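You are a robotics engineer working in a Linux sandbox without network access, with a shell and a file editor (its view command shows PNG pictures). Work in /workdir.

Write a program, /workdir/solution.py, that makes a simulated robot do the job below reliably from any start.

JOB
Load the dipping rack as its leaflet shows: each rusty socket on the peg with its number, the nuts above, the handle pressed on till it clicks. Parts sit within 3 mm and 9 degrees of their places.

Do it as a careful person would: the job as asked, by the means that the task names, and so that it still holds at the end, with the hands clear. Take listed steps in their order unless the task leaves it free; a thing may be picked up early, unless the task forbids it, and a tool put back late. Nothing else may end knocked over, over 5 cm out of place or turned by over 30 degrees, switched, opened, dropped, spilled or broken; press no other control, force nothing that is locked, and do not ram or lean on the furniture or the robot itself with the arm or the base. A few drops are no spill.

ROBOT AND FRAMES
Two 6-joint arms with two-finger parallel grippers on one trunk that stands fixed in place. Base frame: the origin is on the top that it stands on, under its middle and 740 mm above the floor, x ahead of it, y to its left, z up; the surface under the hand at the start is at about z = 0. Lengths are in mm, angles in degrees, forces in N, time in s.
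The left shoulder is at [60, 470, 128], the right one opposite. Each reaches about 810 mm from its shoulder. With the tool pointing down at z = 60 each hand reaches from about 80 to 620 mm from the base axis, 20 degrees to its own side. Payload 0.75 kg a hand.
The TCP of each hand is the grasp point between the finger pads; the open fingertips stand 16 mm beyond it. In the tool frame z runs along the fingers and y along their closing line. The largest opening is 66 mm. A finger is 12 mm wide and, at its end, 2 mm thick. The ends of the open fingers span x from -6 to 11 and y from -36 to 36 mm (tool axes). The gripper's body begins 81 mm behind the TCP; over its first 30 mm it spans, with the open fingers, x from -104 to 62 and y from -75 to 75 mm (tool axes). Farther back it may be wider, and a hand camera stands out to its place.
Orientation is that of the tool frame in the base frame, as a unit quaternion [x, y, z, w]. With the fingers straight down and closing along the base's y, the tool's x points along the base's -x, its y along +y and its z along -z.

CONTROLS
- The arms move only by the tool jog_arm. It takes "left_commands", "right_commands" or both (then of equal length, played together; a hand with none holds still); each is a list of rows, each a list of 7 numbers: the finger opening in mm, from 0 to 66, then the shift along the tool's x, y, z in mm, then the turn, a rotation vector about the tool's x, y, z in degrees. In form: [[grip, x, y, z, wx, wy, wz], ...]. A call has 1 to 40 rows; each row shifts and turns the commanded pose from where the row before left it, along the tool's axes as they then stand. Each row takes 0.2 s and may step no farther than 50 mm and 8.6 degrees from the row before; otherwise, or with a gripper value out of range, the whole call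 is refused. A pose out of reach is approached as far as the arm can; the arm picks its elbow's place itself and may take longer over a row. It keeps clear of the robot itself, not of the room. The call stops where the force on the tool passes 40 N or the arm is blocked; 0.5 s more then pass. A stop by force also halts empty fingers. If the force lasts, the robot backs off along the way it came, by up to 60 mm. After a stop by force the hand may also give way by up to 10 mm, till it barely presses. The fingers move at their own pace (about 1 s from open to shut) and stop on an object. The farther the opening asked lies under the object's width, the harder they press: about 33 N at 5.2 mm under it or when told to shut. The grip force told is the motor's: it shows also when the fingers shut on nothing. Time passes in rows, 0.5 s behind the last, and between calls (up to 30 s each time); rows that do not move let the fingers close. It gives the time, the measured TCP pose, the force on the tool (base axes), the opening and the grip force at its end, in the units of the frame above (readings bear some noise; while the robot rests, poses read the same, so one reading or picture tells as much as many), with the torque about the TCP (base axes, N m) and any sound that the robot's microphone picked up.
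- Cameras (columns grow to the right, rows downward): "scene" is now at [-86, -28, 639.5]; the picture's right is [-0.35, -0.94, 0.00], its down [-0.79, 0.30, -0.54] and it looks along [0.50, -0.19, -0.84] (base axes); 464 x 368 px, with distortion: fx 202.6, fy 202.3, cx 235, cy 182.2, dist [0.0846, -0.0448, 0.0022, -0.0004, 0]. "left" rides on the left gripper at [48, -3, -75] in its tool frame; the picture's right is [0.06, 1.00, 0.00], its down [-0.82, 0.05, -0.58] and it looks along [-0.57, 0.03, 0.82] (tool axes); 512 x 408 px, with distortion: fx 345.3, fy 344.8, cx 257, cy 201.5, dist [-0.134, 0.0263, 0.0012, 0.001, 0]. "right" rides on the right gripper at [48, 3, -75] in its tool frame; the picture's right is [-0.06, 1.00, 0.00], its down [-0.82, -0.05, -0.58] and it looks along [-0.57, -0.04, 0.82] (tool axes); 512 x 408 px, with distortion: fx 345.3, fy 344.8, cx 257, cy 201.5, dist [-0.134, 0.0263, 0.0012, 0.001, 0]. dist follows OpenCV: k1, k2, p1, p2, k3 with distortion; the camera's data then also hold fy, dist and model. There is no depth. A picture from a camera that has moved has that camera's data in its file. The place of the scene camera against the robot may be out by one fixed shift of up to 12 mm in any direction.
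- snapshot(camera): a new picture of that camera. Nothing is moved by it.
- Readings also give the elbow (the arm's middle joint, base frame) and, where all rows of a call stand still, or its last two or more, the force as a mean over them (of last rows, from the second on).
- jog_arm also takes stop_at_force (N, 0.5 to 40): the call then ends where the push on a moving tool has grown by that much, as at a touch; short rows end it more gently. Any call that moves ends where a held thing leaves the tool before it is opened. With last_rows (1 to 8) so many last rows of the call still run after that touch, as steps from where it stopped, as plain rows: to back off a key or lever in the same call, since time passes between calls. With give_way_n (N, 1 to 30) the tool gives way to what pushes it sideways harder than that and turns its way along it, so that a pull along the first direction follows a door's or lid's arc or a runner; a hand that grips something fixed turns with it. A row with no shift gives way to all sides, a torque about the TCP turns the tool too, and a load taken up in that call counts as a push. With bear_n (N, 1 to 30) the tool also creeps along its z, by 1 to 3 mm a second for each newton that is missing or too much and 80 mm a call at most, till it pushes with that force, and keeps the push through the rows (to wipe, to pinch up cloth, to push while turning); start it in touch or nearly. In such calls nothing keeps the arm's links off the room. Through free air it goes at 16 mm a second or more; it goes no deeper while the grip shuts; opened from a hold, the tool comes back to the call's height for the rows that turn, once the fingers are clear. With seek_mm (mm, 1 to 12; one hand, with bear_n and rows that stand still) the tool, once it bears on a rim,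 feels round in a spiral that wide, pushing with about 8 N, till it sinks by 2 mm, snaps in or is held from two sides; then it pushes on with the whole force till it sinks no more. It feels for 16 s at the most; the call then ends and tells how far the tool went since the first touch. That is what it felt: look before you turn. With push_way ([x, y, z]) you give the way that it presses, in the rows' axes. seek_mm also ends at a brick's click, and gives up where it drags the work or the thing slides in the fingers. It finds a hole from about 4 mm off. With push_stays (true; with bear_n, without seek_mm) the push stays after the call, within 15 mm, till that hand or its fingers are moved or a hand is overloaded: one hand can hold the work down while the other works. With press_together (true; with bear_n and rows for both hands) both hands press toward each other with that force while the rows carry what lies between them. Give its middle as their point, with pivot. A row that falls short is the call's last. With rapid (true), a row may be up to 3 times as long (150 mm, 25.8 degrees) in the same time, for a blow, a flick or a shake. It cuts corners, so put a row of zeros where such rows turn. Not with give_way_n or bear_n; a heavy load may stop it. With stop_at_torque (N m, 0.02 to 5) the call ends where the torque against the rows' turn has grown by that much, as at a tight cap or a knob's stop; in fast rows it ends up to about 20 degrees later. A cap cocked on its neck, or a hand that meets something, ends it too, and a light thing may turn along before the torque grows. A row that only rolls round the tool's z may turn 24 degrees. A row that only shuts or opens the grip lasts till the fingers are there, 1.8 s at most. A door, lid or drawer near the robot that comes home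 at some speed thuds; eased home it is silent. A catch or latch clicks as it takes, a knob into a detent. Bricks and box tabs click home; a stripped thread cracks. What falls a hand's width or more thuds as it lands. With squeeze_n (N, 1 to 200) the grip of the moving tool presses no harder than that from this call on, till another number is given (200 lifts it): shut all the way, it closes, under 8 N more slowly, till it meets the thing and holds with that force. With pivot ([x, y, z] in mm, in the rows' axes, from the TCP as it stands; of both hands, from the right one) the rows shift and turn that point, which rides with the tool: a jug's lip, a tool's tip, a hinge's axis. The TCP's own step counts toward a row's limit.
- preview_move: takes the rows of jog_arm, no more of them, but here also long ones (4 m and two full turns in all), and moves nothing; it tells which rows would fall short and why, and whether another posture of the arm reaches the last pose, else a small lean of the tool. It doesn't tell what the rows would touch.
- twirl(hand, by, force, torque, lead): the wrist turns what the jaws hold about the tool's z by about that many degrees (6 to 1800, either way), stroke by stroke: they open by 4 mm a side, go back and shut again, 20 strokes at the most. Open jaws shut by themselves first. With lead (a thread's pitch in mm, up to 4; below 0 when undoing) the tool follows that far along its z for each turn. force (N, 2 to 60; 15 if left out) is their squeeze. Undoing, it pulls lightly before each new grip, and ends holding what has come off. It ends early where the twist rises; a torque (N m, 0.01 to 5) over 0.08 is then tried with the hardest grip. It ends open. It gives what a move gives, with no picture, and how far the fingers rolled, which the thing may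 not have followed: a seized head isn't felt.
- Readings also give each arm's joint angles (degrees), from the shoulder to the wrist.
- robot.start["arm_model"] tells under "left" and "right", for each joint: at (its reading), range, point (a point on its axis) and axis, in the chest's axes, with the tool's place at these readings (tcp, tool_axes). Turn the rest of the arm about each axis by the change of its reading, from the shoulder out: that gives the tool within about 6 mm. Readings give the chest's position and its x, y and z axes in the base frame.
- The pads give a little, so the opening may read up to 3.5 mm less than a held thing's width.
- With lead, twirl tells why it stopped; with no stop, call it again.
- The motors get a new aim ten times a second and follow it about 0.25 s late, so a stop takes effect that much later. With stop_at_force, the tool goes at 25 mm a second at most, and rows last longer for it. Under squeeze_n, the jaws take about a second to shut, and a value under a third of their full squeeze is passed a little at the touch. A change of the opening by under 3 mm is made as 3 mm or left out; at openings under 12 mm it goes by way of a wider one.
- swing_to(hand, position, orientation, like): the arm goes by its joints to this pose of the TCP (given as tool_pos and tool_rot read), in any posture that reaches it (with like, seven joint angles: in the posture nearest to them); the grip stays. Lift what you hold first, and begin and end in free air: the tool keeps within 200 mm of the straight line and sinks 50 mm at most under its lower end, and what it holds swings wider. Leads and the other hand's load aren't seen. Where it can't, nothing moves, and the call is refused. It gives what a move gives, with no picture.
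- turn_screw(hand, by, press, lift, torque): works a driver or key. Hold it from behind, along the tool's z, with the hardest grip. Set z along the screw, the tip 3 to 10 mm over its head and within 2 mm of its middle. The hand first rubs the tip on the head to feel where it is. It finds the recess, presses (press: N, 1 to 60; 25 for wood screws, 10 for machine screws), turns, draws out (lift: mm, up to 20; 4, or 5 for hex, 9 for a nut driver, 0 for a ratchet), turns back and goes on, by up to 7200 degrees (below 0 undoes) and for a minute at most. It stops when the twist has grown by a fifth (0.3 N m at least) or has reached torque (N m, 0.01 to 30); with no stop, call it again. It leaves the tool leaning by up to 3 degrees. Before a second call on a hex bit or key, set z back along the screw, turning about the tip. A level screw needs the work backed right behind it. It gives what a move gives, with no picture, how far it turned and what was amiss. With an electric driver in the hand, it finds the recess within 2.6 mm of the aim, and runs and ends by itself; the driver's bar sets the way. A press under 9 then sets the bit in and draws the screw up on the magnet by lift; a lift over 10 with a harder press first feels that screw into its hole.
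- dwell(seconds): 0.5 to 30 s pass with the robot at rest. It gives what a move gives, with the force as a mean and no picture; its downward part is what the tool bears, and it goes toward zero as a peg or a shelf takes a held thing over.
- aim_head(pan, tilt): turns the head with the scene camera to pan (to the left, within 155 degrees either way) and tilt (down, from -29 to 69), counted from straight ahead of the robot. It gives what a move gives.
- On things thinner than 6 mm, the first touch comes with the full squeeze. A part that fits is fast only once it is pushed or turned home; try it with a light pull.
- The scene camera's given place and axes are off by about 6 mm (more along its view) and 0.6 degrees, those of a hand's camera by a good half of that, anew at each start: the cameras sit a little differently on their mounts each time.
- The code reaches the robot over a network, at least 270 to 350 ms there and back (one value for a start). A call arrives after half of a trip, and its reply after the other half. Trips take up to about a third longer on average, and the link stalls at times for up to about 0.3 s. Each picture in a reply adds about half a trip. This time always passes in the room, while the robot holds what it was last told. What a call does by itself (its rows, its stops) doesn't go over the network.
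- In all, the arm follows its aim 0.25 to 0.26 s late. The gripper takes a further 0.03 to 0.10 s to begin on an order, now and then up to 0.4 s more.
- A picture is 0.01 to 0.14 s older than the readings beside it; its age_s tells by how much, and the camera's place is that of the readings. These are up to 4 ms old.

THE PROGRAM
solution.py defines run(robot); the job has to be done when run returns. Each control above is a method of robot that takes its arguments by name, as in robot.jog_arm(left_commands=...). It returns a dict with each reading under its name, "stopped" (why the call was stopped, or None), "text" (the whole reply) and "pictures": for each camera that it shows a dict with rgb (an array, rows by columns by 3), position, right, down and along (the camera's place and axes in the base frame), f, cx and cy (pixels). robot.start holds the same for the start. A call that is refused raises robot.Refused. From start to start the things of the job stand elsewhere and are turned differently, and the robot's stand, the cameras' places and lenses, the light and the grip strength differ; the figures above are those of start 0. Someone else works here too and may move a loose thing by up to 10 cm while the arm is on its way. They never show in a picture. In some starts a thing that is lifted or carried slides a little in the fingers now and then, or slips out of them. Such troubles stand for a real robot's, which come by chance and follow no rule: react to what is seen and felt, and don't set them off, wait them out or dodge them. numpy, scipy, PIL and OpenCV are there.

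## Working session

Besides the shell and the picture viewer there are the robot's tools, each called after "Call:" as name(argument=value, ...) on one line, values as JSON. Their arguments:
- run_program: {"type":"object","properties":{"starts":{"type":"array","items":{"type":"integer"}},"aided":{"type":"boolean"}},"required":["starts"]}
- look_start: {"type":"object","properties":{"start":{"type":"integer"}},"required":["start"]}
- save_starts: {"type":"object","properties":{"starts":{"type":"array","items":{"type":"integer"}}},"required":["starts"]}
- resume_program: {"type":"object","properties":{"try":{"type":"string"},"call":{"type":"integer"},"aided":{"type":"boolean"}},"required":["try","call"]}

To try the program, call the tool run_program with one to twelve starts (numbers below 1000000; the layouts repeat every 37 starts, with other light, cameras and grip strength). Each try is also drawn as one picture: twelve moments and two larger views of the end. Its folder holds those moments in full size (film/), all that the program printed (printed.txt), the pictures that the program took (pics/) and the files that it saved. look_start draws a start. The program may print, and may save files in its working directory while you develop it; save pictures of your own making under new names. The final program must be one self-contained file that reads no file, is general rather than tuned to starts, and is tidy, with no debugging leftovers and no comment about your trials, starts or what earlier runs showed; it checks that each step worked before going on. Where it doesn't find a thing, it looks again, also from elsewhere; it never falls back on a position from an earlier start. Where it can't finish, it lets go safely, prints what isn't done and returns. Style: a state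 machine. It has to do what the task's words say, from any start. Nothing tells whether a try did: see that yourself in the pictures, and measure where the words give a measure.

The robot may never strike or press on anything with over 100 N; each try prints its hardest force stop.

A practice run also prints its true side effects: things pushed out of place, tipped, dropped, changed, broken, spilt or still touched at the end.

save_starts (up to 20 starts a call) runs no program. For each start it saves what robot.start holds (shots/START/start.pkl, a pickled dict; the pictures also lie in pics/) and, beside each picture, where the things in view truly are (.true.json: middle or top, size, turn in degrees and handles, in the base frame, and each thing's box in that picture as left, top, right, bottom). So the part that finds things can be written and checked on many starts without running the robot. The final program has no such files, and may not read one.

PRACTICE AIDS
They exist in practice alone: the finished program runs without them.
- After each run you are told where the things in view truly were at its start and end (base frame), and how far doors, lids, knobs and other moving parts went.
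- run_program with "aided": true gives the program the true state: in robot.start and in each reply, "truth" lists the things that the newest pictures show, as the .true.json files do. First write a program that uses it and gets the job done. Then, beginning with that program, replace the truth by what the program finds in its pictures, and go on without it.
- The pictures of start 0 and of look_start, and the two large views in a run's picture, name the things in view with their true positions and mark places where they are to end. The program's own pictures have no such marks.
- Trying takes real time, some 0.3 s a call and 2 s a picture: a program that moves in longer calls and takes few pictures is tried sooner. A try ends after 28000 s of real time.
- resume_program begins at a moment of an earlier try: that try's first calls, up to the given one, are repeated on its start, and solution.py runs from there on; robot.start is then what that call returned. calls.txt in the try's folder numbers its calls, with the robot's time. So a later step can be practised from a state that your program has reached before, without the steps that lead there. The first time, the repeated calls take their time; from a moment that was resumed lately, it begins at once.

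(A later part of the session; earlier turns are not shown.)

```bash
cd /workdir; ls; ls tmp | head -80; wc -l src/*
```

```text
pics
runs
shots
solution.py
src
start0
tmp
__pycache__
bases.pkl
build.sh
cal0.pkl
cal1.pkl
cam.py
dev.py
e1.py
e2.py
ed.py
ed1.py
ed2.py
ex.py
fit.py
handle.pkl
kin.py
m.png
m1.png
m2.png
mont.py
pnp0.pkl
pnp1.pkl
pnp2.pkl
rp.py
sends014.pkl
sends018.pkl
sol.py
src_018
src_021
sum.sh
sv.py
t1.py
t2.py
t3.py
t4.py
t5.py
t6.py
t7.py
t8.py
tab.py
trace_.py
u1.py
u10.py
u2.py
u3.py
u4.py
u5.py
u6.py
u7.py
u8.py
u9.py
v1.py
v2.py
v3.py
v4.py
views014.pkl
w1.py
w2.py
w3.py
w4.py
w5.py
w6.py
w7.py
w8.py
w9.py
wrapper.py
wrapper_drops.py
x1.py
x2.py
x3.py
x4.py
x5.py
x6.py
x7.py
x8.py
xl.py
y1.py
z1.py
z2.py
z3.py
  117 src/a_geom.py
  215 src/b_arm.py
  174 src/c_view.py
   57 src/d_plate.py
  112 src/e_parts.py
  229 src/f_spot.py
  143 src/g_rack.py
  157 src/h_bench.py
  230 src/i_plan.py
  509 src/j_job.py
 1943 total
```

```bash
cd /workdir; cat tmp/sum.sh; ls runs 2>/dev/null | tail -15; ls -d *026* */026* 2>/dev/null
```

```text
for d in /workdir/runs/$1_*; do echo "#### $(basename $d) $(tail -1 $d/out.txt | cut -c1-80)"; grep -E "Setback|Traceback|Error|Not done|-> carry|LEANT|DROP|STRAY|== (search|find_rack|plan_shift)" $d/out.txt | grep -v "injected" | cut -c1-${2:-110}; done
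025_start32
025_start33
025_start34
025_start35
025_start36
026_start37
026_start38
026_start41
026_start42
026_start43
026_start44
026_start45
026_start46
026_start52
026_start64
runs/026_start37
runs/026_start38
runs/026_start41
runs/026_start42
runs/026_start43
runs/026_start44
runs/026_start45
runs/026_start46
runs/026_start52
runs/026_start64
```

```bash
cd /workdir; cat src/a_geom.py src/b_arm.py src/c_view.py
```

```text
"""Loads the dipping rack: tube, sockets, deck, nuts, collar and handle, in the leaflet's order.

Both arms are first calibrated on the rack's hole pattern. Every part is then measured with a hand
camera, brought near the right arm if need be, measured again in the grip and felt onto its place.
Lengths are in mm and angles in degrees; a pose is a pair (position, rotation matrix).
"""
import re
from contextlib import suppress
from copy import copy
from dataclasses import dataclass
from functools import lru_cache
from itertools import chain, islice, product

import cv2
import numpy as np
from scipy.ndimage import uniform_filter
from scipy.optimize import linear_sum_assignment
from scipy.spatial.transform import Rotation

UP = np.array([0.0, 0.0, 1.0])


# ---------------------------------------------------------------- geometry

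def turn(vector):
    return cv2.Rodrigues(np.radians(np.asarray(vector, float)))[0]


def turn_vector(R):
    return Rotation.from_matrix(R).as_rotvec(degrees=True)


def rx(angle):
    return turn([angle, 0, 0])


def ry(angle):
    return turn([0, angle, 0])


def rz(angle):
    return turn([0, 0, angle])


def norm(v):
    return np.linalg.norm(v, axis=-1)


def wrap(angle, period=360.0):
    return (angle + period / 2) % period - period / 2


def bearing(v):
    return np.degrees(np.arctan2(v[..., 1], v[..., 0]))


def polar(radius, angle, z=0.0):
    a = np.radians(angle)
    return np.stack(np.broadcast_arrays(radius * np.cos(a), radius * np.sin(a), z), -1)


def compose(a, b):
    return a[0] + a[1] @ b[0], a[1] @ b[1]


def invert(a):
    return -a[1].T @ a[0], a[1].T


def apply(pose, points):
    return np.asarray(points, float) @ pose[1].T + pose[0]


def nudged(pose, step):
    """The pose shifted and turned along its own axes."""
    return compose(pose, (step[:3], turn(step[3:])))


def raised(pose, height):
    return pose[0] + UP * height, pose[1]


def lean(R):
    """Angle between a frame's z axis and the vertical."""
    return np.degrees(np.arccos(np.clip(R[2, 2], -1, 1)))


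def heading(R):
    """Turn of a nearly upright frame about the vertical."""
    return np.degrees(np.arctan2(R[1, 0] - R[0, 1], R[0, 0] + R[1, 1]))


def hand_turn(yaw, pitch=0.0, roll=0.0):
    """Fingers down, the camera facing towards yaw; pitch swings the fingers that way."""
    return rz(yaw) @ ry(-pitch) @ rx(roll) @ ry(180)


def jacobian(function, x, step=1e-3):
    value = function(x)
    return value, np.stack([(function(x + e * step) - value) / step for e in np.eye(len(x))], 1)


def minimise(residuals, x, rounds):
    for _ in range(rounds):
        value, J = jacobian(residuals, x)
        x = x - np.linalg.lstsq(J, value, rcond=None)[0]
    return x


class Trouble(Exception):
    """A step did not work."""


class Stopped(Trouble):
    """An arm did not get through its move."""


# ---------------------------------------------------------------- arms

UPPER_ARM, FOREARM, HAND = np.array([60.0, 0.0, 300.0]), 300.0, 199.7
FINGERTIP = 16.0
OPEN = 66.0
WRIST_SAG = 3.9e-3
FARTHEST_BACK = -15.0
OWN_AXES = np.array([[0.0, 0.0], [60.0, 470.0], [60.0, -470.0]])
OWN_SPACE = 215.0
ASTRAY = 7.0
STUCK = np.array([0.05, 0.12, 0.12, 0.3, 0.1, 0.4])
TOUCH = 4.5


class Arm:
    """One arm. Joint vectors are motor readings; poses are true ones, through the calibration."""

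    def __init__(self, robot, side):
        self.robot, self.side = robot, side
        self.sign = 1.0 if side == "left" else -1.0
        start = robot.start
        self.shoulder = np.add(start["arm_model"][side]["point"][1], start["chest position"])
        self.calibration = np.zeros(12)
        self.clicked = False
        self.read(start)
        self.mount = compose(invert(self.forward(self.q)), told_pose(start["pictures"][side]))
        self.aim = self.q.copy()
        self.grip = OPEN
        self.drag = 0.0
        self.tint = None
        self.forget_lag()

    def forget_lag(self):
        self.lag = {1: np.zeros(6), -1: np.zeros(6)}

    def chain(self, q):
        """The tool's pose, and the axes of the forearm's roll and the wrist's pitch."""
        upper = rz(-self.sign * q[0]) @ ry(q[1])
        fore = upper @ ry(q[2])
        wrist = fore @ rz(-self.sign * q[3]) @ ry(q[4])
        p = self.shoulder + upper @ UPPER_ARM + fore[:, 2] * FOREARM + wrist[:, 2] * HAND
        return (p, wrist @ rz(-self.sign * q[5])), -self.sign * fore[:, 2], wrist[:, 1]

    def forward(self, q):
        return self.chain(q)[0]

    def inverse(self, pose):
        p, R = pose
        w = p - R[:, 2] * HAND - self.shoulder
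        upper, kink = norm(UPPER_ARM), np.degrees(np.arctan2(UPPER_ARM[0], UPPER_ARM[2]))
        bend = np.arccos(np.clip((w @ w - upper ** 2 - FOREARM ** 2) / (2 * upper * FOREARM), -1, 1))
        lift = (np.arctan2(norm(w[:2]), w[2])
                - np.arctan2(FOREARM * np.sin(bend), upper + FOREARM * np.cos(bend)))
        M = (rz(bearing(w)) @ ry(np.degrees(lift + bend))).T @ R
        return np.array([-self.sign * bearing(w), np.degrees(lift) - kink, np.degrees(bend) + kink,
                         -self.sign * bearing(M[:, 2]), lean(M),
                         -self.sign * np.degrees(np.arctan2(M[2, 1], -M[2, 0]))])

    def error(self, q, calibration):
        """How far the joints truly stand from their readings: offsets and the sag of the wrist."""
        (_, R), roll_axis, pitch_axis = self.chain(q)
        centre = 95 * R[:, 2] - 10 * R[:, 0]
        moment = WRIST_SAG * np.array([-centre[1], centre[0], 0.0])
        return calibration[6:] + [0, 0, 0, roll_axis @ moment, pitch_axis @ moment, 0]

    def tool(self, q=None):
        q = self.q if q is None else q
        return self.forward(q + self.error(q, self.calibration))

    def camera(self, q, calibration):
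        tool = self.forward(q + self.error(q, calibration))
        return compose(tool, (self.mount[0] + calibration[:3], turn(calibration[3:6]) @ self.mount[1]))

    def joints(self, pose):
        q = self.inverse(pose)
        q = q - self.error(q, self.calibration)
        q[5] = wrap(q[5])
        return q

    def margin(self, pose):
        """Degrees by which a pose stays within the joints' ranges and keeps the upper arm off the wall."""
        q = self.joints(pose)
        return min(3 * (q[1] - FARTHEST_BACK), 67 - q[1], q[2] - 26, 160 - q[2], 110 - abs(q[3]),
                   q[4] - 12, 123 - q[4], 171 - abs(q[5]))

    def allows(self, poses, gap):
        """Whether the robot lets the hand take these poses; it is asked about those near its own body."""
        p, R = poses[0]
        inward = min(OWN_AXES - p[:2], key=norm)
        if norm(inward) > OWN_SPACE:
            return True
        inward = np.r_[inward / norm(inward), -0.7]
        clear = self.joints((p - 90 * inward, R))
        goals = [self.joints((p + 4 * inward, R)) for p, R in poses]
        way = [*np.linspace(self.aim, clear, 16)[1:], *np.linspace(clear, goals[0], 5)[1:-1], *goals]
        short = self.robot.preview_move(**self.rows(way, gap)).get(f"{self.side} hand would fall short", "")
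        return all(int(row) <= 15 for row in re.findall(r"\d+", short.split("(")[0]))

    def aimed(self, target, R, distance):
        """The tool's pose, turned by R, that has the camera look at the target from a distance."""
        return target - R @ (self.mount[0] + distance * self.mount[1][:, 2]), R

    def read(self, reply):
        side = self.side
        self.reply = reply
        self.q = self.inverse((np.array(reply[side + "_tool_pos"], float),
                               Rotation.from_quat(reply[side + "_tool_rot"]).as_matrix()))
        self.gap = reply[side + "_finger_gap"]
        self.force = np.array(reply[side + "_wrist_force"], float)
        self.clicked |= any(sound in str(reply.get("heard")) for sound in ("snap", "click"))

    def look(self):
        picture = self.robot.snapshot(camera=self.side)["pictures"][self.side]
        q = self.inverse(compose(told_pose(picture), invert(self.mount)))
        view = View(picture, self.camera(q, self.calibration))
        view.q, view.tool = q, self.tool(q)
        view.hide_fingers(self.gap)
        return view

    def rows(self, aims, grip):
        poses = [self.forward(q) for q in [self.aim, *aims]]
        steps = [compose(invert(a), b) for a, b in zip(poses, poses[1:])]
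        return {self.side + "_commands": [[float(v) for v in (grip, *p, *turn_vector(R))] for p, R in steps]}

    def send(self, aims):
        """Commands the joint vectors one after another; raises Stopped if the arm does not get through."""
        for first in range(0, len(aims), 40):
            batch = aims[first:first + 40]
            self.read(self.robot.jog_arm(**self.rows(batch, self.grip)))
            self.aim = np.array(batch[-1])
            short = abs(self.aim - self.q).max() > ASTRAY or any("out of reach" in key for key in self.reply)
            if self.reply["stopped"] or short:
                self.aim = self.q.copy()
                raise Stopped(f"the {self.side} arm stopped: {self.reply['stopped'] or 'it fell short'}")

    def between(self, a, b, step):
        """Joint vectors from a to b, each within one row's reach of the one before."""
        count = int(abs(b - a).max() / 7.5) + 1
        while True:
            way = [a + (b - a) * t for t in np.linspace(0, 1, count + 1)]
            poses = [self.forward(q) for q in way]
            excess = max(max(norm(m[0] - n[0]) / step, norm(turn_vector(m[1].T @ n[1])) / 8)
                         for m, n in zip(poses, poses[1:]))
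            if excess <= 1:
                return way[1:]
            count = max(count + 1, int(count * excess))

    def through(self, targets, step=30.0):
        """Moves through joint vectors in free air, leading each joint by the lag it last showed."""
        aims, lead, last, sense = [self.aim], self.aim - self.q, self.q, np.zeros(6)
        for q in targets:
            moves = abs(q - last) > 0.03
            sense = np.where(moves, np.sign(q - last), sense)
            last = np.where(moves, q, last)
            lead = np.select([sense > 0, sense < 0], [self.lag[1], self.lag[-1]], lead)
            aims += self.between(aims[-1], q + lead, step)
        self.send(aims[1:])
        for way in (1, -1):
            self.lag[way] = np.where(sense == way, np.clip(self.aim - self.q, -3, 3), self.lag[way])

    def line(self, goal):
        """A straight move in free air that begins and ends gently."""
        p, R = self.tool()
        swing = turn_vector(R.T @ goal[1])
        count = int(max(np.sqrt(norm(goal[0] - p)), norm(swing) / 4)) + 1
        shares = (1 - np.cos(np.linspace(0, np.pi, count + 1)[1:])) / 2
        self.through([self.joints((p + (goal[0] - p) * t, R @ turn(swing * t))) for t in shares])
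        if p[2] - goal[0][2] > 8:
            self.drag = self.force[2]

    def miss(self, goal, q=None):
        p, R = self.tool(q)
        return np.r_[p - goal[0], turn_vector(R @ goal[1].T)]

    def step_to(self, goal):
        """A short, exact move; joints that would barely move stay stuck and the others make up for them."""
        q = self.joints(goal)
        free = abs(q - self.q) >= STUCK
        q = np.where(free, q, self.q)
        off, J = jacobian(lambda v: self.miss(goal, v) * [3, 3, 1, 1.5, 1.5, 1], q)
        q[free] -= np.linalg.lstsq(J[:, free], off, rcond=None)[0]
        self.through([q], 6)

    def creep(self, goal, step, way=UP):
        """Closes in on the goal along a line in short steps; tells whether it got there without bearing on anything."""
        lag, left = dict(self.lag), self.miss(goal)[:3] @ way
        for _ in range(int(left / step) + 6):
            if left < 1:
                return True
            stride = left / max(1, np.ceil(left / step - 0.3))
            self.step_to((goal[0] + way * (left - stride), goal[1]))
            before, left = left, self.miss(goal)[:3] @ way
            if self.force[2] - self.drag > TOUCH * (1 if before - left < 0.7 * stride else 2):
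                break
        self.lag = lag
        return False

    def centre(self, goal, within):
        """Corrects the hand's place sideways, without rising."""
        for _ in range(3):
            miss = self.miss(goal)
            if norm(miss[:2]) > within:
                self.step_to(raised(goal, np.clip(miss[2], -1.5, 0)))

    def push(self, shift):
        """Shifts the command without minding the lag, as is needed in contact."""
        p, R = self.forward(self.aim)
        count = int(norm(shift) / 4) + 1
        self.send([self.inverse((p + shift * (i + 1) / count, R)) for i in range(count)])

    def fingers(self, opening):
        self.grip = float(np.clip(opening, 0, OPEN))
        self.send([self.aim] * 2)


# ---------------------------------------------------------------- pictures

FINGER_OUTLINE = np.array([[-1.3, 0.3, 17.3], [8.6, 0.3, 17.3], [-45, 11.5, -73], [11.3, 49, -43], [-25, 60, -60]])


def told_pose(picture):
    u, _, v = np.linalg.svd(np.array([picture["right"], picture["down"], picture["along"]], float).T)
    return np.array(picture["position"], float), u @ v


def sample(image, pixels):
    grid = pixels.reshape(-1, pixels.shape[-2], 2).astype(np.float32)
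    values = cv2.remap(image, grid[..., 0], grid[..., 1], cv2.INTER_CUBIC, borderMode=cv2.BORDER_REPLICATE)
    return values.reshape(pixels.shape[:-1] + image.shape[2:])


class View:
    """A picture with its camera's pose and a mask of what cannot be used in it."""

    def __init__(self, picture, pose):
        self.rgb = picture["rgb"].astype(np.float32)
        self.pose = pose
        self.focal = np.array([picture["f"], picture.get("fy", picture["f"])])
        self.centre = np.array([picture["cx"], picture["cy"]])
        self.dist = np.array(picture.get("dist", np.zeros(5)), float)
        self.q = self.tool = None
        self.uncover()

    def uncover(self):
        self.hidden = np.ones(self.rgb.shape[:2], np.uint8)
        self.hidden[3:-3, 3:-3] = 0

    def project(self, points):
        X = (points - self.pose[0]) @ self.pose[1]
        depth = np.maximum(X[..., 2], 1.0)
        x, y = X[..., 0] / depth, X[..., 1] / depth
        k1, k2, p1, p2, k3 = self.dist
        r2 = np.minimum(x * x + y * y, 2.0)
        gain = 1 + r2 * (k1 + r2 * (k2 + r2 * k3))
        return np.stack([x * gain + 2 * p1 * x * y + p2 * (r2 + 2 * x * x),
                         y * gain + 2 * p2 * x * y + p1 * (r2 + 2 * y * y)], -1) * self.focal + self.centre

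    def on_plane(self, pixels, z):
        K = np.array([[self.focal[0], 0, self.centre[0]], [0, self.focal[1], self.centre[1]], [0, 0, 1]])
        flat = cv2.undistortPoints(np.asarray(pixels, float).reshape(-1, 1, 2), K, self.dist)[:, 0]
        rays = np.c_[flat, np.ones(len(flat))] @ self.pose[1].T
        return self.pose[0] + rays * ((z - self.pose[0][2]) / rays[:, 2:])

    def shows(self, pixels):
        height, width = self.hidden.shape
        u = np.clip(np.round(pixels[..., 0]), 0, width - 1).astype(int)
        v = np.clip(np.round(pixels[..., 1]), 0, height - 1).astype(int)
        return self.hidden[v, u] == 0

    def cover(self, pixels, grow):
        hull = cv2.convexHull(np.clip(pixels, -3000, 3000).round().astype(np.int32))
        cv2.fillConvexPoly(self.hidden, hull, 1)
        cv2.polylines(self.hidden, [hull], True, 1, grow)

    def hide(self, pieces, grow=5):
        self.hidden = self.hidden.copy()
        for points in pieces:
            ahead = (points - self.pose[0]) @ self.pose[1][:, 2] > 10
            if ahead.any():
                self.cover(self.project(points[ahead]), grow)

    def hide_fingers(self, gap):
        for side in (1, -1):
            X = apply(invert(self.pose), apply(self.tool, (FINGER_OUTLINE + [0, gap / 2, 0]) * [1, side, 1]))
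            self.cover(X[:, :2] / X[:, 2:] * self.focal * 0.98 + self.centre, 13)


@dataclass
class Edges:
    """Points on a thing's edges, in its own frame, with the way along and the way out at each.

    A sense of 1 is an edge that gets brighter outwards, -1 darker, 0 a thin dark line and 2 any change.
    """
    points: np.ndarray
    along: np.ndarray
    out: np.ndarray
    sense: np.ndarray

    @staticmethod
    def of(points, along, out, sense):
        return Edges(points, np.broadcast_to(along, points.shape), np.broadcast_to(out, points.shape),
                     np.full(len(points), sense))

    @staticmethod
    def join(pieces):
        return Edges(*(np.concatenate(field) for field in zip(*(vars(e).values() for e in pieces))))

    def only(self, keep):
        return Edges(*(field[keep] for field in vars(self).values()))

    def moved(self, pose):
        return Edges(apply(pose, self.points), self.along @ pose[1].T, self.out @ pose[1].T, self.sense)

    def in_picture(self, view, pose):
        """Pixels of the points, and the unit normals there."""
        pixels = view.project(apply(pose, self.points))
        along = view.project(apply(pose, self.points + 0.1 * self.along)) - pixels
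        out = view.project(apply(pose, self.points + 0.1 * self.out)) - pixels
        normals = along[:, ::-1] * [1, -1] / (norm(along)[:, None] + 1e-9)
        return pixels, normals * np.sign((normals * out).sum(1))[:, None]


def circle(centre, radius, sense, count=48):
    angles = np.arange(count) * 360 / count
    return Edges.of(centre + polar(radius, angles), polar(1, angles + 90), polar(1, angles), sense)


def edge_strength(view, shade, edges, pixels, normals, offsets):
    """How well each offset along each normal looks like the edge; the offsets are half a pixel apart."""
    spread = np.arange(offsets[0] - 2, offsets[-1] + 2.1, 0.5)
    colours = sample(view.rgb, pixels[:, None] + spread[:, None] * normals[:, None])
    values = colours @ np.asarray(shade, np.float32)
    sense = edges.sense[:, None]
    line = (values[:, 8:] + values[:, :-8]) / 2 - values[:, 4:-4]
    change = norm(colours[:, 6:-2] - colours[:, 2:-6]) / 1.5
    return np.select([sense == 0, sense == 2], [line, change], sense * (values[:, 6:-2] - values[:, 2:-6]))


def find_edges(view, shade, edges, pose, reach):
    """The nearest strong edge to each point: its pixel, normal and strength, and whether it is in view."""
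    pixels, normals = edges.in_picture(view, pose)
    offsets = np.arange(-reach, reach + 0.1, 0.5)
    strength = edge_strength(view, shade, edges, pixels, normals, offsets)
    a, b, c = strength[:, :-2], strength[:, 1:-1], strength[:, 2:]
    peaks = np.where((b >= a) & (b >= c), b, 0)
    best = (peaks * np.exp(-0.5 * (offsets[1:-1] / reach) ** 2)).argmax(1)
    a, b, c, peaks = (v[np.arange(len(best)), best] for v in (a, b, c, peaks))
    offset = offsets[best + 1] + 0.25 * np.clip((a - c) / np.minimum(a - 2 * b + c, -1e-6), -1, 1)
    found = pixels + offset[:, None] * normals
    shown = view.shows(pixels)
    return found, normals, peaks * shown * view.shows(found), shown


@dataclass
class Fit:
    pose: tuple
    match: float
    seen: float


def fit_edges(views, shape, shade, pose, spread, reaches=(5, 3, 2, 2)):
    """Fits a pose to the edges in some views; spread is how far each of its six values may be off.

    shape gives the edges for an eye's position. The match is the share of the points in view that lie
    on an edge, and seen the share in view.
    """
    step = np.zeros(6)
    for reach in reaches:
        now = nudged(pose, step)
        shapes = [shape(apply(invert(now), view.pose[0])) for view in views]
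        results = [find_edges(view, shade, edges, now, reach) for view, edges in zip(views, shapes)]
        found, normals, strength, shown = (np.concatenate(field) for field in zip(*results))

        def misses(x):
            moved = nudged(pose, x)
            pixels = np.concatenate([v.project(apply(moved, e.points)) for v, e in zip(views, shapes)])
            return ((pixels - found) * normals).sum(1)

        trust = np.clip((strength - 4) / 20, 0, 1)
        for _ in range(3):
            miss, J = jacobian(misses, step)
            weight = trust / (1 + (miss / (0.3 * reach)) ** 2)
            prior = np.asarray(spread, float) ** -2
            step = step - np.linalg.solve(J.T @ (J * weight[:, None]) + np.diag(prior),
                                          J.T @ (weight * miss) + prior * step)
    hits = np.clip((strength - 4) / 6, 0, 1) * np.exp(-0.5 * (misses(step) / 0.9) ** 2)
    return Fit(nudged(pose, step), hits.sum() / max(shown.sum(), 1), shown.mean())
```

```bash
cd /workdir; cat src/d_plate.py src/e_parts.py src/f_spot.py
```

```text
# ---------------------------------------------------------------- the rack's plates

BASE_RADIUS, BASE_TOP = 80.0, 11.0
PEG_CIRCLE, PEG_ANGLES = 48.0, 30.0 + 60 * np.arange(6)
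RINGS = {24: 17.43, 22: 15.81, 19: 14.5, 17: 12.93, 14: 11.5, 12: 9.95}
HOLES = np.concatenate([polar(radius, 60.0 * np.arange(6)) for radius in (30, 46, 62)])
GREY = (1 / 3, 1 / 3, 1 / 3)


def base_edges(numbers=()):
    """Holes and rim of the base's top, and the rings round the pegs if their numbers are known."""
    return Edges.join([circle(hole, 3.05, 1, 12) for hole in HOLES]
                      + [circle(np.zeros(3), BASE_RADIUS, -1, 120)]
                      + [circle(polar(PEG_CIRCLE, a), RINGS[n], 0, 32) for a, n in zip(PEG_ANGLES, numbers)])


def match_holes(view, centre, span):
    """Pose of a plate's top from its pattern of holes, searched for around a centre."""
    rim = 66
    axis = np.arange(-span - rim, span + rim + 1.0)
    pixels = view.project(centre + np.stack([*np.meshgrid(axis, axis, indexing="ij"), np.zeros((len(axis),) * 2)], -1))
    flat = cv2.GaussianBlur(sample(np.log(view.rgb.mean(2) + 15), pixels), (0, 0), 1.3)
    around = np.min([np.roll(flat, tuple(p[:2].round().astype(int)), (0, 1))
                     for p in polar(5.5, 30.0 * np.arange(12))], 0)
    depth = (around - flat) * view.shows(pixels)
    peaks = (depth == cv2.dilate(depth, np.ones((7, 7)))) & (depth > 0.15)
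    if peaks.sum() < 6:
        return None
    near = np.exp(-0.5 * (cv2.distanceTransform((~peaks).astype(np.uint8), cv2.DIST_L2, 3) / 3) ** 2)
    yaws = np.arange(-30, 30, 3)
    votes = np.array([sum(near[u:u + 2 * span + 1, v:v + 2 * span + 1]
                          for u, v, _ in (HOLES @ rz(yaw).T).round().astype(int) + rim) for yaw in yaws])
    k, u, v = np.unravel_index(votes.argmax(), votes.shape)
    first = (centre + [u - span, v - span, 0], rz(yaws[k]))
    spots, step = pixels[peaks], np.zeros(6)
    scale = view.focal[0] / norm(centre - view.pose[0])
    for tolerance in (6, 5, 3, 2):
        distance = norm(spots[:, None] - view.project(apply(nudged(first, step), HOLES)))
        close = distance.min(1) < tolerance * scale
        holes = HOLES[distance.argmin(1)[close]]
        step = minimise(lambda x: np.r_[(view.project(apply(nudged(first, x), holes)) - spots[close]).ravel(),
                                        x * [0.03, 0.03, 0.03, 0.3, 0.3, 0.3]], step, 2)
    return nudged(first, step) if close.sum() >= 7 else None


def ring_strengths(view, pose):
    """For each peg, how clearly the ring of each socket number shows round it."""
    table = np.zeros((6, 6))
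    for i, angle in enumerate(PEG_ANGLES):
        for j, radius in enumerate(RINGS.values()):
            ring = circle(polar(PEG_CIRCLE, angle), radius, 0, 32)
            pixels, normals = ring.in_picture(view, pose)
            strength = edge_strength(view, GREY, ring, pixels, normals, [0.0])[:, 0]
            table[i, j] = (strength * view.shows(pixels)).mean()
    return table


# ---------------------------------------------------------------- the parts' shapes

def ring(across, z, sides=48):
    """Corners of a regular polygon with a flat towards x, or of a circle."""
    radius = across / 2 / (np.cos(np.pi / sides) if sides < 12 else 1)
    return polar(radius, (np.arange(sides) + 0.5) * 360 / sides, z)


def prism(across, low, high, sides=48):
    return np.r_[ring(across, low, sides), ring(across, high, sides)]


def rounded_box(size, radius, z):
    ball = np.concatenate([polar(np.cos(a), np.arange(0, 360, 22.5), np.sin(a))
                           for a in np.radians(np.arange(-90, 91, 22.5))])
    corners = np.array([[i, j, k] for i in (-1, 1) for j in (-1, 1) for k in (-1, 1)]) * (np.divide(size, 2) - radius)
    return np.concatenate([c + radius * ball[(ball * c >= -1e-9).all(1)] for c in corners]) + z * UP


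def trace(corners, inside, sense, spacing=1.2):
    """Edges along a closed line of corners, with a point that lies within it."""
    ways = np.roll(corners, -1, 0) - corners
    ends = np.cumsum(norm(ways))
    count = int(np.clip(ends[-1] / spacing, 12, 120))
    marks = (np.arange(count) + 0.5) * ends[-1] / count
    k = np.searchsorted(ends, marks)
    along = ways[k] / norm(ways[k])[:, None]
    points = corners[k] + ways[k] - along * (ends[k] - marks)[:, None]
    return Edges.of(points, along, (points - inside) / norm(points - inside)[:, None], sense)


@dataclass(eq=False)
class Kind:
    """A part's shape, standing on its origin: convex pieces, and the openings in its top and its foot."""
    name: str
    colour: str
    width: float
    height: float
    pieces: list
    top: list
    foot: list
    period: float
    grip_height: float
    number: int = 0

    def __post_init__(self):
        self.points = np.concatenate(self.pieces)
        self.middle = UP * self.height / 2
        self.radius = norm(self.points[:, :2]).max()
        self.reversible = self.number == 0 and len(self.pieces) == 1

    def edges(self, eye):
        """The outline and the openings that show from an eye's position."""
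        axes = np.linalg.svd((self.middle - eye)[None])[2]

        def flat(points):
            X = (points - eye) @ axes.T
            return (1000 * X[:, 1:] / X[:, :1]).astype(np.float32)

        hulls = [piece[cv2.convexHull(flat(piece), returnPoints=False)[:, 0]] for piece in self.pieces]
        found = []
        for hull in hulls:
            edges = trace(hull, hull.mean(0), 2)
            for other in (flat(h) for h in hulls if h is not hull):
                edges = edges.only(np.array([cv2.pointPolygonTest(other, p.tolist(), False) < 0
                                             for p in flat(edges.points)], bool))
            found.append(edges)
        slope = 0.25 * norm(eye[:2])
        openings = self.top if eye[2] - self.height > slope else self.foot if -eye[2] > slope else []
        return Edges.join(found + [trace(corners, corners.mean(0), 2) for corners in openings])


def socket(number, width, height):
    return Kind(f"socket {number}", "rust", width, height, [prism(width, 0, height)],
                [ring(number + 0.3, height, 6)], [ring(9.7, 0, 4)], 60, 17, number)


def sleeve(name, colour, width, height, bore, sides=48):
    return Kind(name, colour, width, height, [prism(width, 0, height, sides)],
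                [ring(bore, height)], [ring(bore, 0)], 60 if sides == 6 else 0, max(height / 2, 10))


DECK_RADIUS, DECK_TOP = 68.0, 5.0
HANDLE_LEAN = 103.0
SOCKETS = [socket(24, 32.9, 35.7), socket(22, 29.9, 32.6), socket(19, 26.3, 30.4),
           socket(17, 23.6, 28.4), socket(14, 20.4, 26.4), socket(12, 17.6, 24.5)]
TUBE = sleeve("tube", "grey", 22, 44, 14.6)
NUT = sleeve("nut", "rust", 23.9, 12.7, 13.9, 6)
COLLAR = sleeve("collar", "black", 24, 13, 14.6)
DECK = Kind("deck", "blue", 26, 25, [prism(2 * DECK_RADIUS, 0, DECK_TOP, 120), prism(26, DECK_TOP, 25)]
            + [prism(12, DECK_TOP, 20, 16) + polar(PEG_CIRCLE, angle) for angle in PEG_ANGLES],
            [ring(12.6, 25, 6) @ rz(30)] + [ring(6.1, DECK_TOP, 24) + hole for hole in HOLES], [], 60, 14)
HANDLE = Kind("handle", "orange", 24, 34,
              [np.r_[prism(24.2, 0, 16), ring(17.2, 23.2)], rounded_box((56.3, 15.7, 14.9), 4.6, 26.8)],
              [], [ring(8.4, 0)], 180, 8)
HANDLE_BAR = (56.0, 27.0)
KINDS = [TUBE, *SOCKETS, DECK, NUT, COLLAR, HANDLE]


@dataclass(eq=False)
class Part:
    kind: Kind
    pose: tuple
    distance: float = np.inf

    def middle(self):
        return apply(self.pose, self.kind.middle)

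    def pieces(self):
        return [apply(self.pose, piece) for piece in self.kind.pieces]


# ---------------------------------------------------------------- finding parts in a picture

TONES = {"table": (0, 0, 0), "shade": (0.02, -0.02, -0.6), "white": (-0.13, 0.22, 0.15),
         "rust": (0.26, -0.01, -1.1), "grey": (-0.15, 0.26, -0.6), "black": (-0.09, 0.18, -1.35),
         "orange": (0.52, -0.55, -0.4), "blue": (-0.59, 0.75, -0.6)}
BLOBS = {"rust": ("rust",), "grey": ("grey", "black"), "black": ("grey", "black"),
         "orange": ("orange",), "blue": ("blue",)}
ON_TABLE = (8, 8, 1, 0.2, 0.2, 15)
SIGHT = 420.0
RESTING_MATCH, HELD_MATCH, STRAY_MATCH, KNOWN_MATCH = 0.68, 0.62, 0.7, 0.55
VOXEL = 2.5
PAD = np.array([3.0, 0.0, 11.0])


def tones(view):
    """Redness, blueness and brightness of each pixel, as logarithms."""
    return np.log(cv2.GaussianBlur(view.rgb, (0, 0), 1) + 8) @ np.float32([[1, 0, 0], [-1, -1, 1], [0, 1, 0]])


def colour_names(view, tint):
    """The name of each pixel's colour, judged against the table's tint."""
    values = tones(view)
    table = (norm(values[..., :2] - tint) < 0.08) & (view.hidden == 0)
    values -= np.float32([*tint, np.median(values[table, 2]) if table.sum() > 500 else np.log(150)])
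    distances = [norm((values - np.float32(tone)) * np.float32([1, 1, 0.3])) for tone in TONES.values()]
    return np.where(view.hidden == 0, np.array(list(TONES))[np.argmin(distances, 0)], "hidden")


def blobs(names, colour):
    """The outlines of the patches of a colour."""
    mask = cv2.morphologyEx(np.isin(names, BLOBS[colour]).astype(np.uint8), cv2.MORPH_OPEN, np.ones((3, 3)))
    mask = cv2.morphologyEx(mask, cv2.MORPH_CLOSE, np.ones((5, 5)))
    hulls = [hull_of(outline[:, 0]) for outline in cv2.findContours(mask, cv2.RETR_EXTERNAL, cv2.CHAIN_APPROX_SIMPLE)[0]]
    return [hull for hull in hulls if cv2.contourArea(hull) > 120]


def resting_turns(kind):
    """The ways in which a part can rest on the table, as far as their outlines differ."""
    upright = [rz(yaw) for yaw in np.arange(0, kind.period or 1, 10)]
    if kind is DECK:
        return upright
    lying = rx(HANDLE_LEAN) if kind is HANDLE else rx(90) @ rz(30)
    return upright + [rz(yaw) @ lying for yaw in range(0, 360 if kind is HANDLE else 180, 10)]


def rested(kind, R, middle):
    """Pose of a part that rests on the table, turned by R, under its middle."""
    return np.r_[(middle - R @ kind.middle)[:2], -(kind.points @ R[2]).min()], R


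def hull_of(pixels):
    return cv2.convexHull(pixels.astype(np.float32))


def hull_centre(hull):
    moments = cv2.moments(hull)
    return np.array([moments["m10"], moments["m01"]]) / max(moments["m00"], 1e-6)


def overlap(view, kind, R, blob):
    """How well the part, turned by R and put where the blob is, covers it; and that pose."""
    height = kind.middle @ R[2] - (kind.points @ R[2]).min()
    middle = target = view.on_plane(hull_centre(blob), height)[0]
    for _ in range(2):
        pose = rested(kind, R, middle)
        hull = hull_of(view.project(apply(pose, kind.points)))
        middle = middle + target - view.on_plane(hull_centre(hull), height)[0]
    shared = cv2.intersectConvexConvex(hull, blob)[0]
    return shared / (cv2.contourArea(hull) + cv2.contourArea(blob) - shared), pose


def fit_part(views, kind, pose, frame, spread, reaches):
    """Fits a part to the edges round a first guess, by shifting and turning a frame that it rides in."""
    within = compose(invert(frame), pose)
    fit = fit_edges(views, lambda eye: kind.edges(apply(invert(within), eye)).moved(within),
                    GREY, frame, spread, reaches)
    return Fit(compose(fit.pose, within), fit.match, fit.seen)


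def fit_resting(view, kind, pose, reaches=(4, 3, 2, 2)):
    """Fits a part that keeps its height and its lean."""
    return fit_part([view], kind, pose, (pose[0] * [1, 1, 0], np.eye(3)), ON_TABLE, reaches)


def best_of(fits):
    return max(fits, key=lambda fit: fit.match)


def spot_deck(view, blob):
    top = match_holes(view, view.on_plane(hull_centre(blob), DECK_TOP)[0], 40)
    if top is None:
        return []
    return [(DECK, fit_resting(view, DECK, (top[0] * [1, 1, 0], rz(heading(top[1]))), (6, 4, 3, 2, 2)))]


def spot_small(view, colour, blob):
    guesses = []
    for kind in (k for k in KINDS if k.colour == colour):
        turns = resting_turns(kind)
        if overlap(view, kind, turns[0], blob)[0] < 0.25:
            continue
        covers = [overlap(view, kind, R, blob) for R in turns]
        for upright in (True, False):
            cover, pose = max((c for c in covers if (lean(c[1][1]) < 45) == upright), key=lambda c: c[0])
            guesses.append((cover, kind, pose))
    best = max([cover for cover, _, _ in guesses], default=0)
    fits = []
    for cover, kind, pose in guesses:
        if cover > max(0.62, best - 0.14):
            for flip, twist in product((0, 180), (0, 15, 30, 45)) if kind.number else [(0, 0)]:
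                turned = rested(kind, pose[1] @ rx(flip) @ rz(twist), apply(pose, kind.middle))
                fits.append((kind, fit_resting(view, kind, turned)))
    return fits


def stands_free(names, blob):
    """Whether a blob is wholly in view and has table round much of it."""
    inside = cv2.fillConvexPoly(np.zeros(names.shape, np.uint8), blob.astype(np.int32), 1)
    border = cv2.dilate(inside, np.ones((5, 5))) > 0
    around = names[(cv2.dilate(inside, np.ones((15, 15))) > 0) & ~border]
    return "hidden" not in names[border] and np.isin(around, ("table", "shade")).mean() > 0.3


def spot(view, names):
    """The parts that a picture shows resting on the table, as pairs of kind and fit."""
    found = []
    for colour in BLOBS:
        for blob in blobs(names, colour):
            if colour != "blue" and not stands_free(names, blob):
                continue
            place = view.on_plane(hull_centre(blob), 10)[0]
            distance = (place - view.pose[0]) @ view.pose[1][:, 2]
            if not 30 < distance < SIGHT:
                continue
            fits = spot_deck(view, blob) if colour == "blue" else spot_small(view, colour, blob)
            found += [(kind, fit) for kind, fit in fits if fit.seen > (0.45 if kind is DECK else 0.8)]
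    found.sort(key=lambda item: -item[1].match)
    kept = []
    for kind, fit in found:
        middle = apply(fit.pose, kind.middle)
        if fit.match > RESTING_MATCH and all(norm((middle - apply(f.pose, k.middle))[:2]) > 17 for k, f in kept):
            kept.append((kind, fit))
    return kept


def turned_like(kind, pose, former):
    """Of the poses that look alike, the one that is turned most nearly like the former."""
    twist = heading(pose[1].T @ former[1])
    return pose[0], pose[1] @ rz(twist - (wrap(twist, kind.period) if kind.period else 0))


def table_tint(view, centre):
    """Redness and blueness of the table round the base."""
    pixels = view.project(centre * [1, 1, 0] + polar(BASE_RADIUS + 25, np.arange(0, 360, 3.0)))
    return np.median(sample(tones(view), pixels)[view.shows(pixels), :2], 0)


def by_label(view, kind, pose):
    """A socket's pose turned to its square drive, which has a flat under each of its two labels."""
    if not kind.number:
        return pose
    facing = bearing(apply(invert(pose), view.pose[0]))
    angles = facing + np.arange(-66, 67, 2.0)
    wall = np.stack([polar(kind.width / 2, angles, z) for z in np.linspace(0.25, 0.75, 14) * kind.height])
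    blue = sample(view.rgb, view.project(apply(pose, wall)))[..., 2]
    white = (blue > 1.7 * np.median(blue) + 30).mean(0)
    corners = np.array([30.0, 90.0, 150.0])
    marks = [white[abs(wrap(angles - corner, 180)) < 24].sum() for corner in corners]
    label = corners[np.argmax(marks if max(marks) > 0.7 else abs(wrap(corners - facing, 180)))]
    return pose[0], pose[1] @ rz(label - 90)


def fit_held(view, kind, hold):
    """Fits a part between the fingers; hold is its last known pose in the tool's frame."""
    def fit_from(guess, spread, reaches):
        fit = fit_part([view], kind, compose(view.tool, guess), compose(view.tool, pads), spread, reaches)
        return Fit(compose(invert(view.tool), fit.pose), fit.match, fit.seen)

    pads = (PAD, np.eye(3))
    if kind is not DECK:
        view.uncover()
    best = fit_from(hold, (2, 2, 1.5, 1, 2, 4), (8, 5, 3, 2, 2))
    if best.match < HELD_MATCH + 0.1:
        guesses = [compose((PAD + [across, 0, along], ry(pivot)), compose(invert(pads), hold))
                   for pivot in range(-48, 49, 12) for along in (-5, 0, 5, 10) for across in (-4, 0, 4)]
        rough = sorted((fit_from(g, (3, 2, 3, 1, 8, 6), (10, 5)) for g in guesses), key=lambda f: -f.match)
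        other = best_of(fit_from(f.pose, (3, 2, 3, 1, 8, 6), (8, 5, 3, 2, 2)) for f in rough[:6])
        best = other if other.match > best.match + 0.05 else best
    return best


def filled_poses(views, tint, kind, place, pillars):
    """Poses round a place in which a part best fills the space that has its colour in all the views."""
    half = round((45 + kind.radius) / VOXEL)
    grid = place * [1, 1, 0] + VOXEL * np.moveaxis(np.mgrid[-half:half + 1, -half:half + 1, -2:58], 0, -1)
    votes = 0
    for view in views:
        marks = np.full(view.hidden.shape, -1, np.float32)
        for blob in blobs(colour_names(view, tint), kind.colour):
            cv2.fillConvexPoly(marks, blob.astype(np.int32), 1)
        votes = votes + sample(marks * (view.hidden == 0), view.project(grid))
    for x, y, radius, top in [*pillars, (0, 0, np.inf, 0)]:
        votes[(norm(grid[..., :2] - (x, y)) < radius - 3) & (grid[..., 2] < top - 1)] = -len(views)
    dense = uniform_filter(votes, round(0.7 * kind.width / VOXEL), mode="constant")
    centres = np.unravel_index(dense.argmax(), dense.shape) + np.mgrid[-3:4, -3:4, -3:4].reshape(3, -1).T
    cloud = (kind.points - kind.middle)[::len(kind.points) // 48 or 1]
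    cloud = np.r_[0.9 * cloud, 0.5 * cloud] / VOXEL
    found = []
    for R in Rotation.random(500, random_state=0).as_matrix():
        R = R @ rx(180) if kind.reversible and R[2, 2] < 0 else R
        cells = centres[:, None] + np.round(cloud @ R.T).astype(int)
        scores = votes.take(np.ravel_multi_index(cells.T, votes.shape, mode="clip")).mean(0)
        middle = grid[0, 0, 0] + VOXEL * centres[scores.argmax()]
        found.append((scores.max(), (middle - R @ kind.middle, R)))
    return [pose for score, pose in sorted(found, key=lambda item: -item[0])[:16] if score > 0.4]


def fit_stray(views, tint, kind, place, pillars):
    """Fits a part that may lie in any way, on or against other things, to several views of a place."""
    if kind is DECK:
        tops = [match_holes(view, place * [1, 1, 0] + UP * z, 50) for view in views for z in (10, 55, 100)]
        guesses = [compose(top, (-DECK_TOP * UP, np.eye(3))) for top in tops if top]
    else:
        guesses = filled_poses(views, tint, kind, place, pillars)
    fits = [fit_part(views, kind, pose, (apply(pose, kind.middle), pose[1]), (4, 4, 4, 12, 12, 20), (8, 6, 4, 3, 2, 2))
            for pose in guesses]
    return best_of([Fit(None, 0, 0), *(fit for fit in fits if fit.seen > 0.3)])
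```

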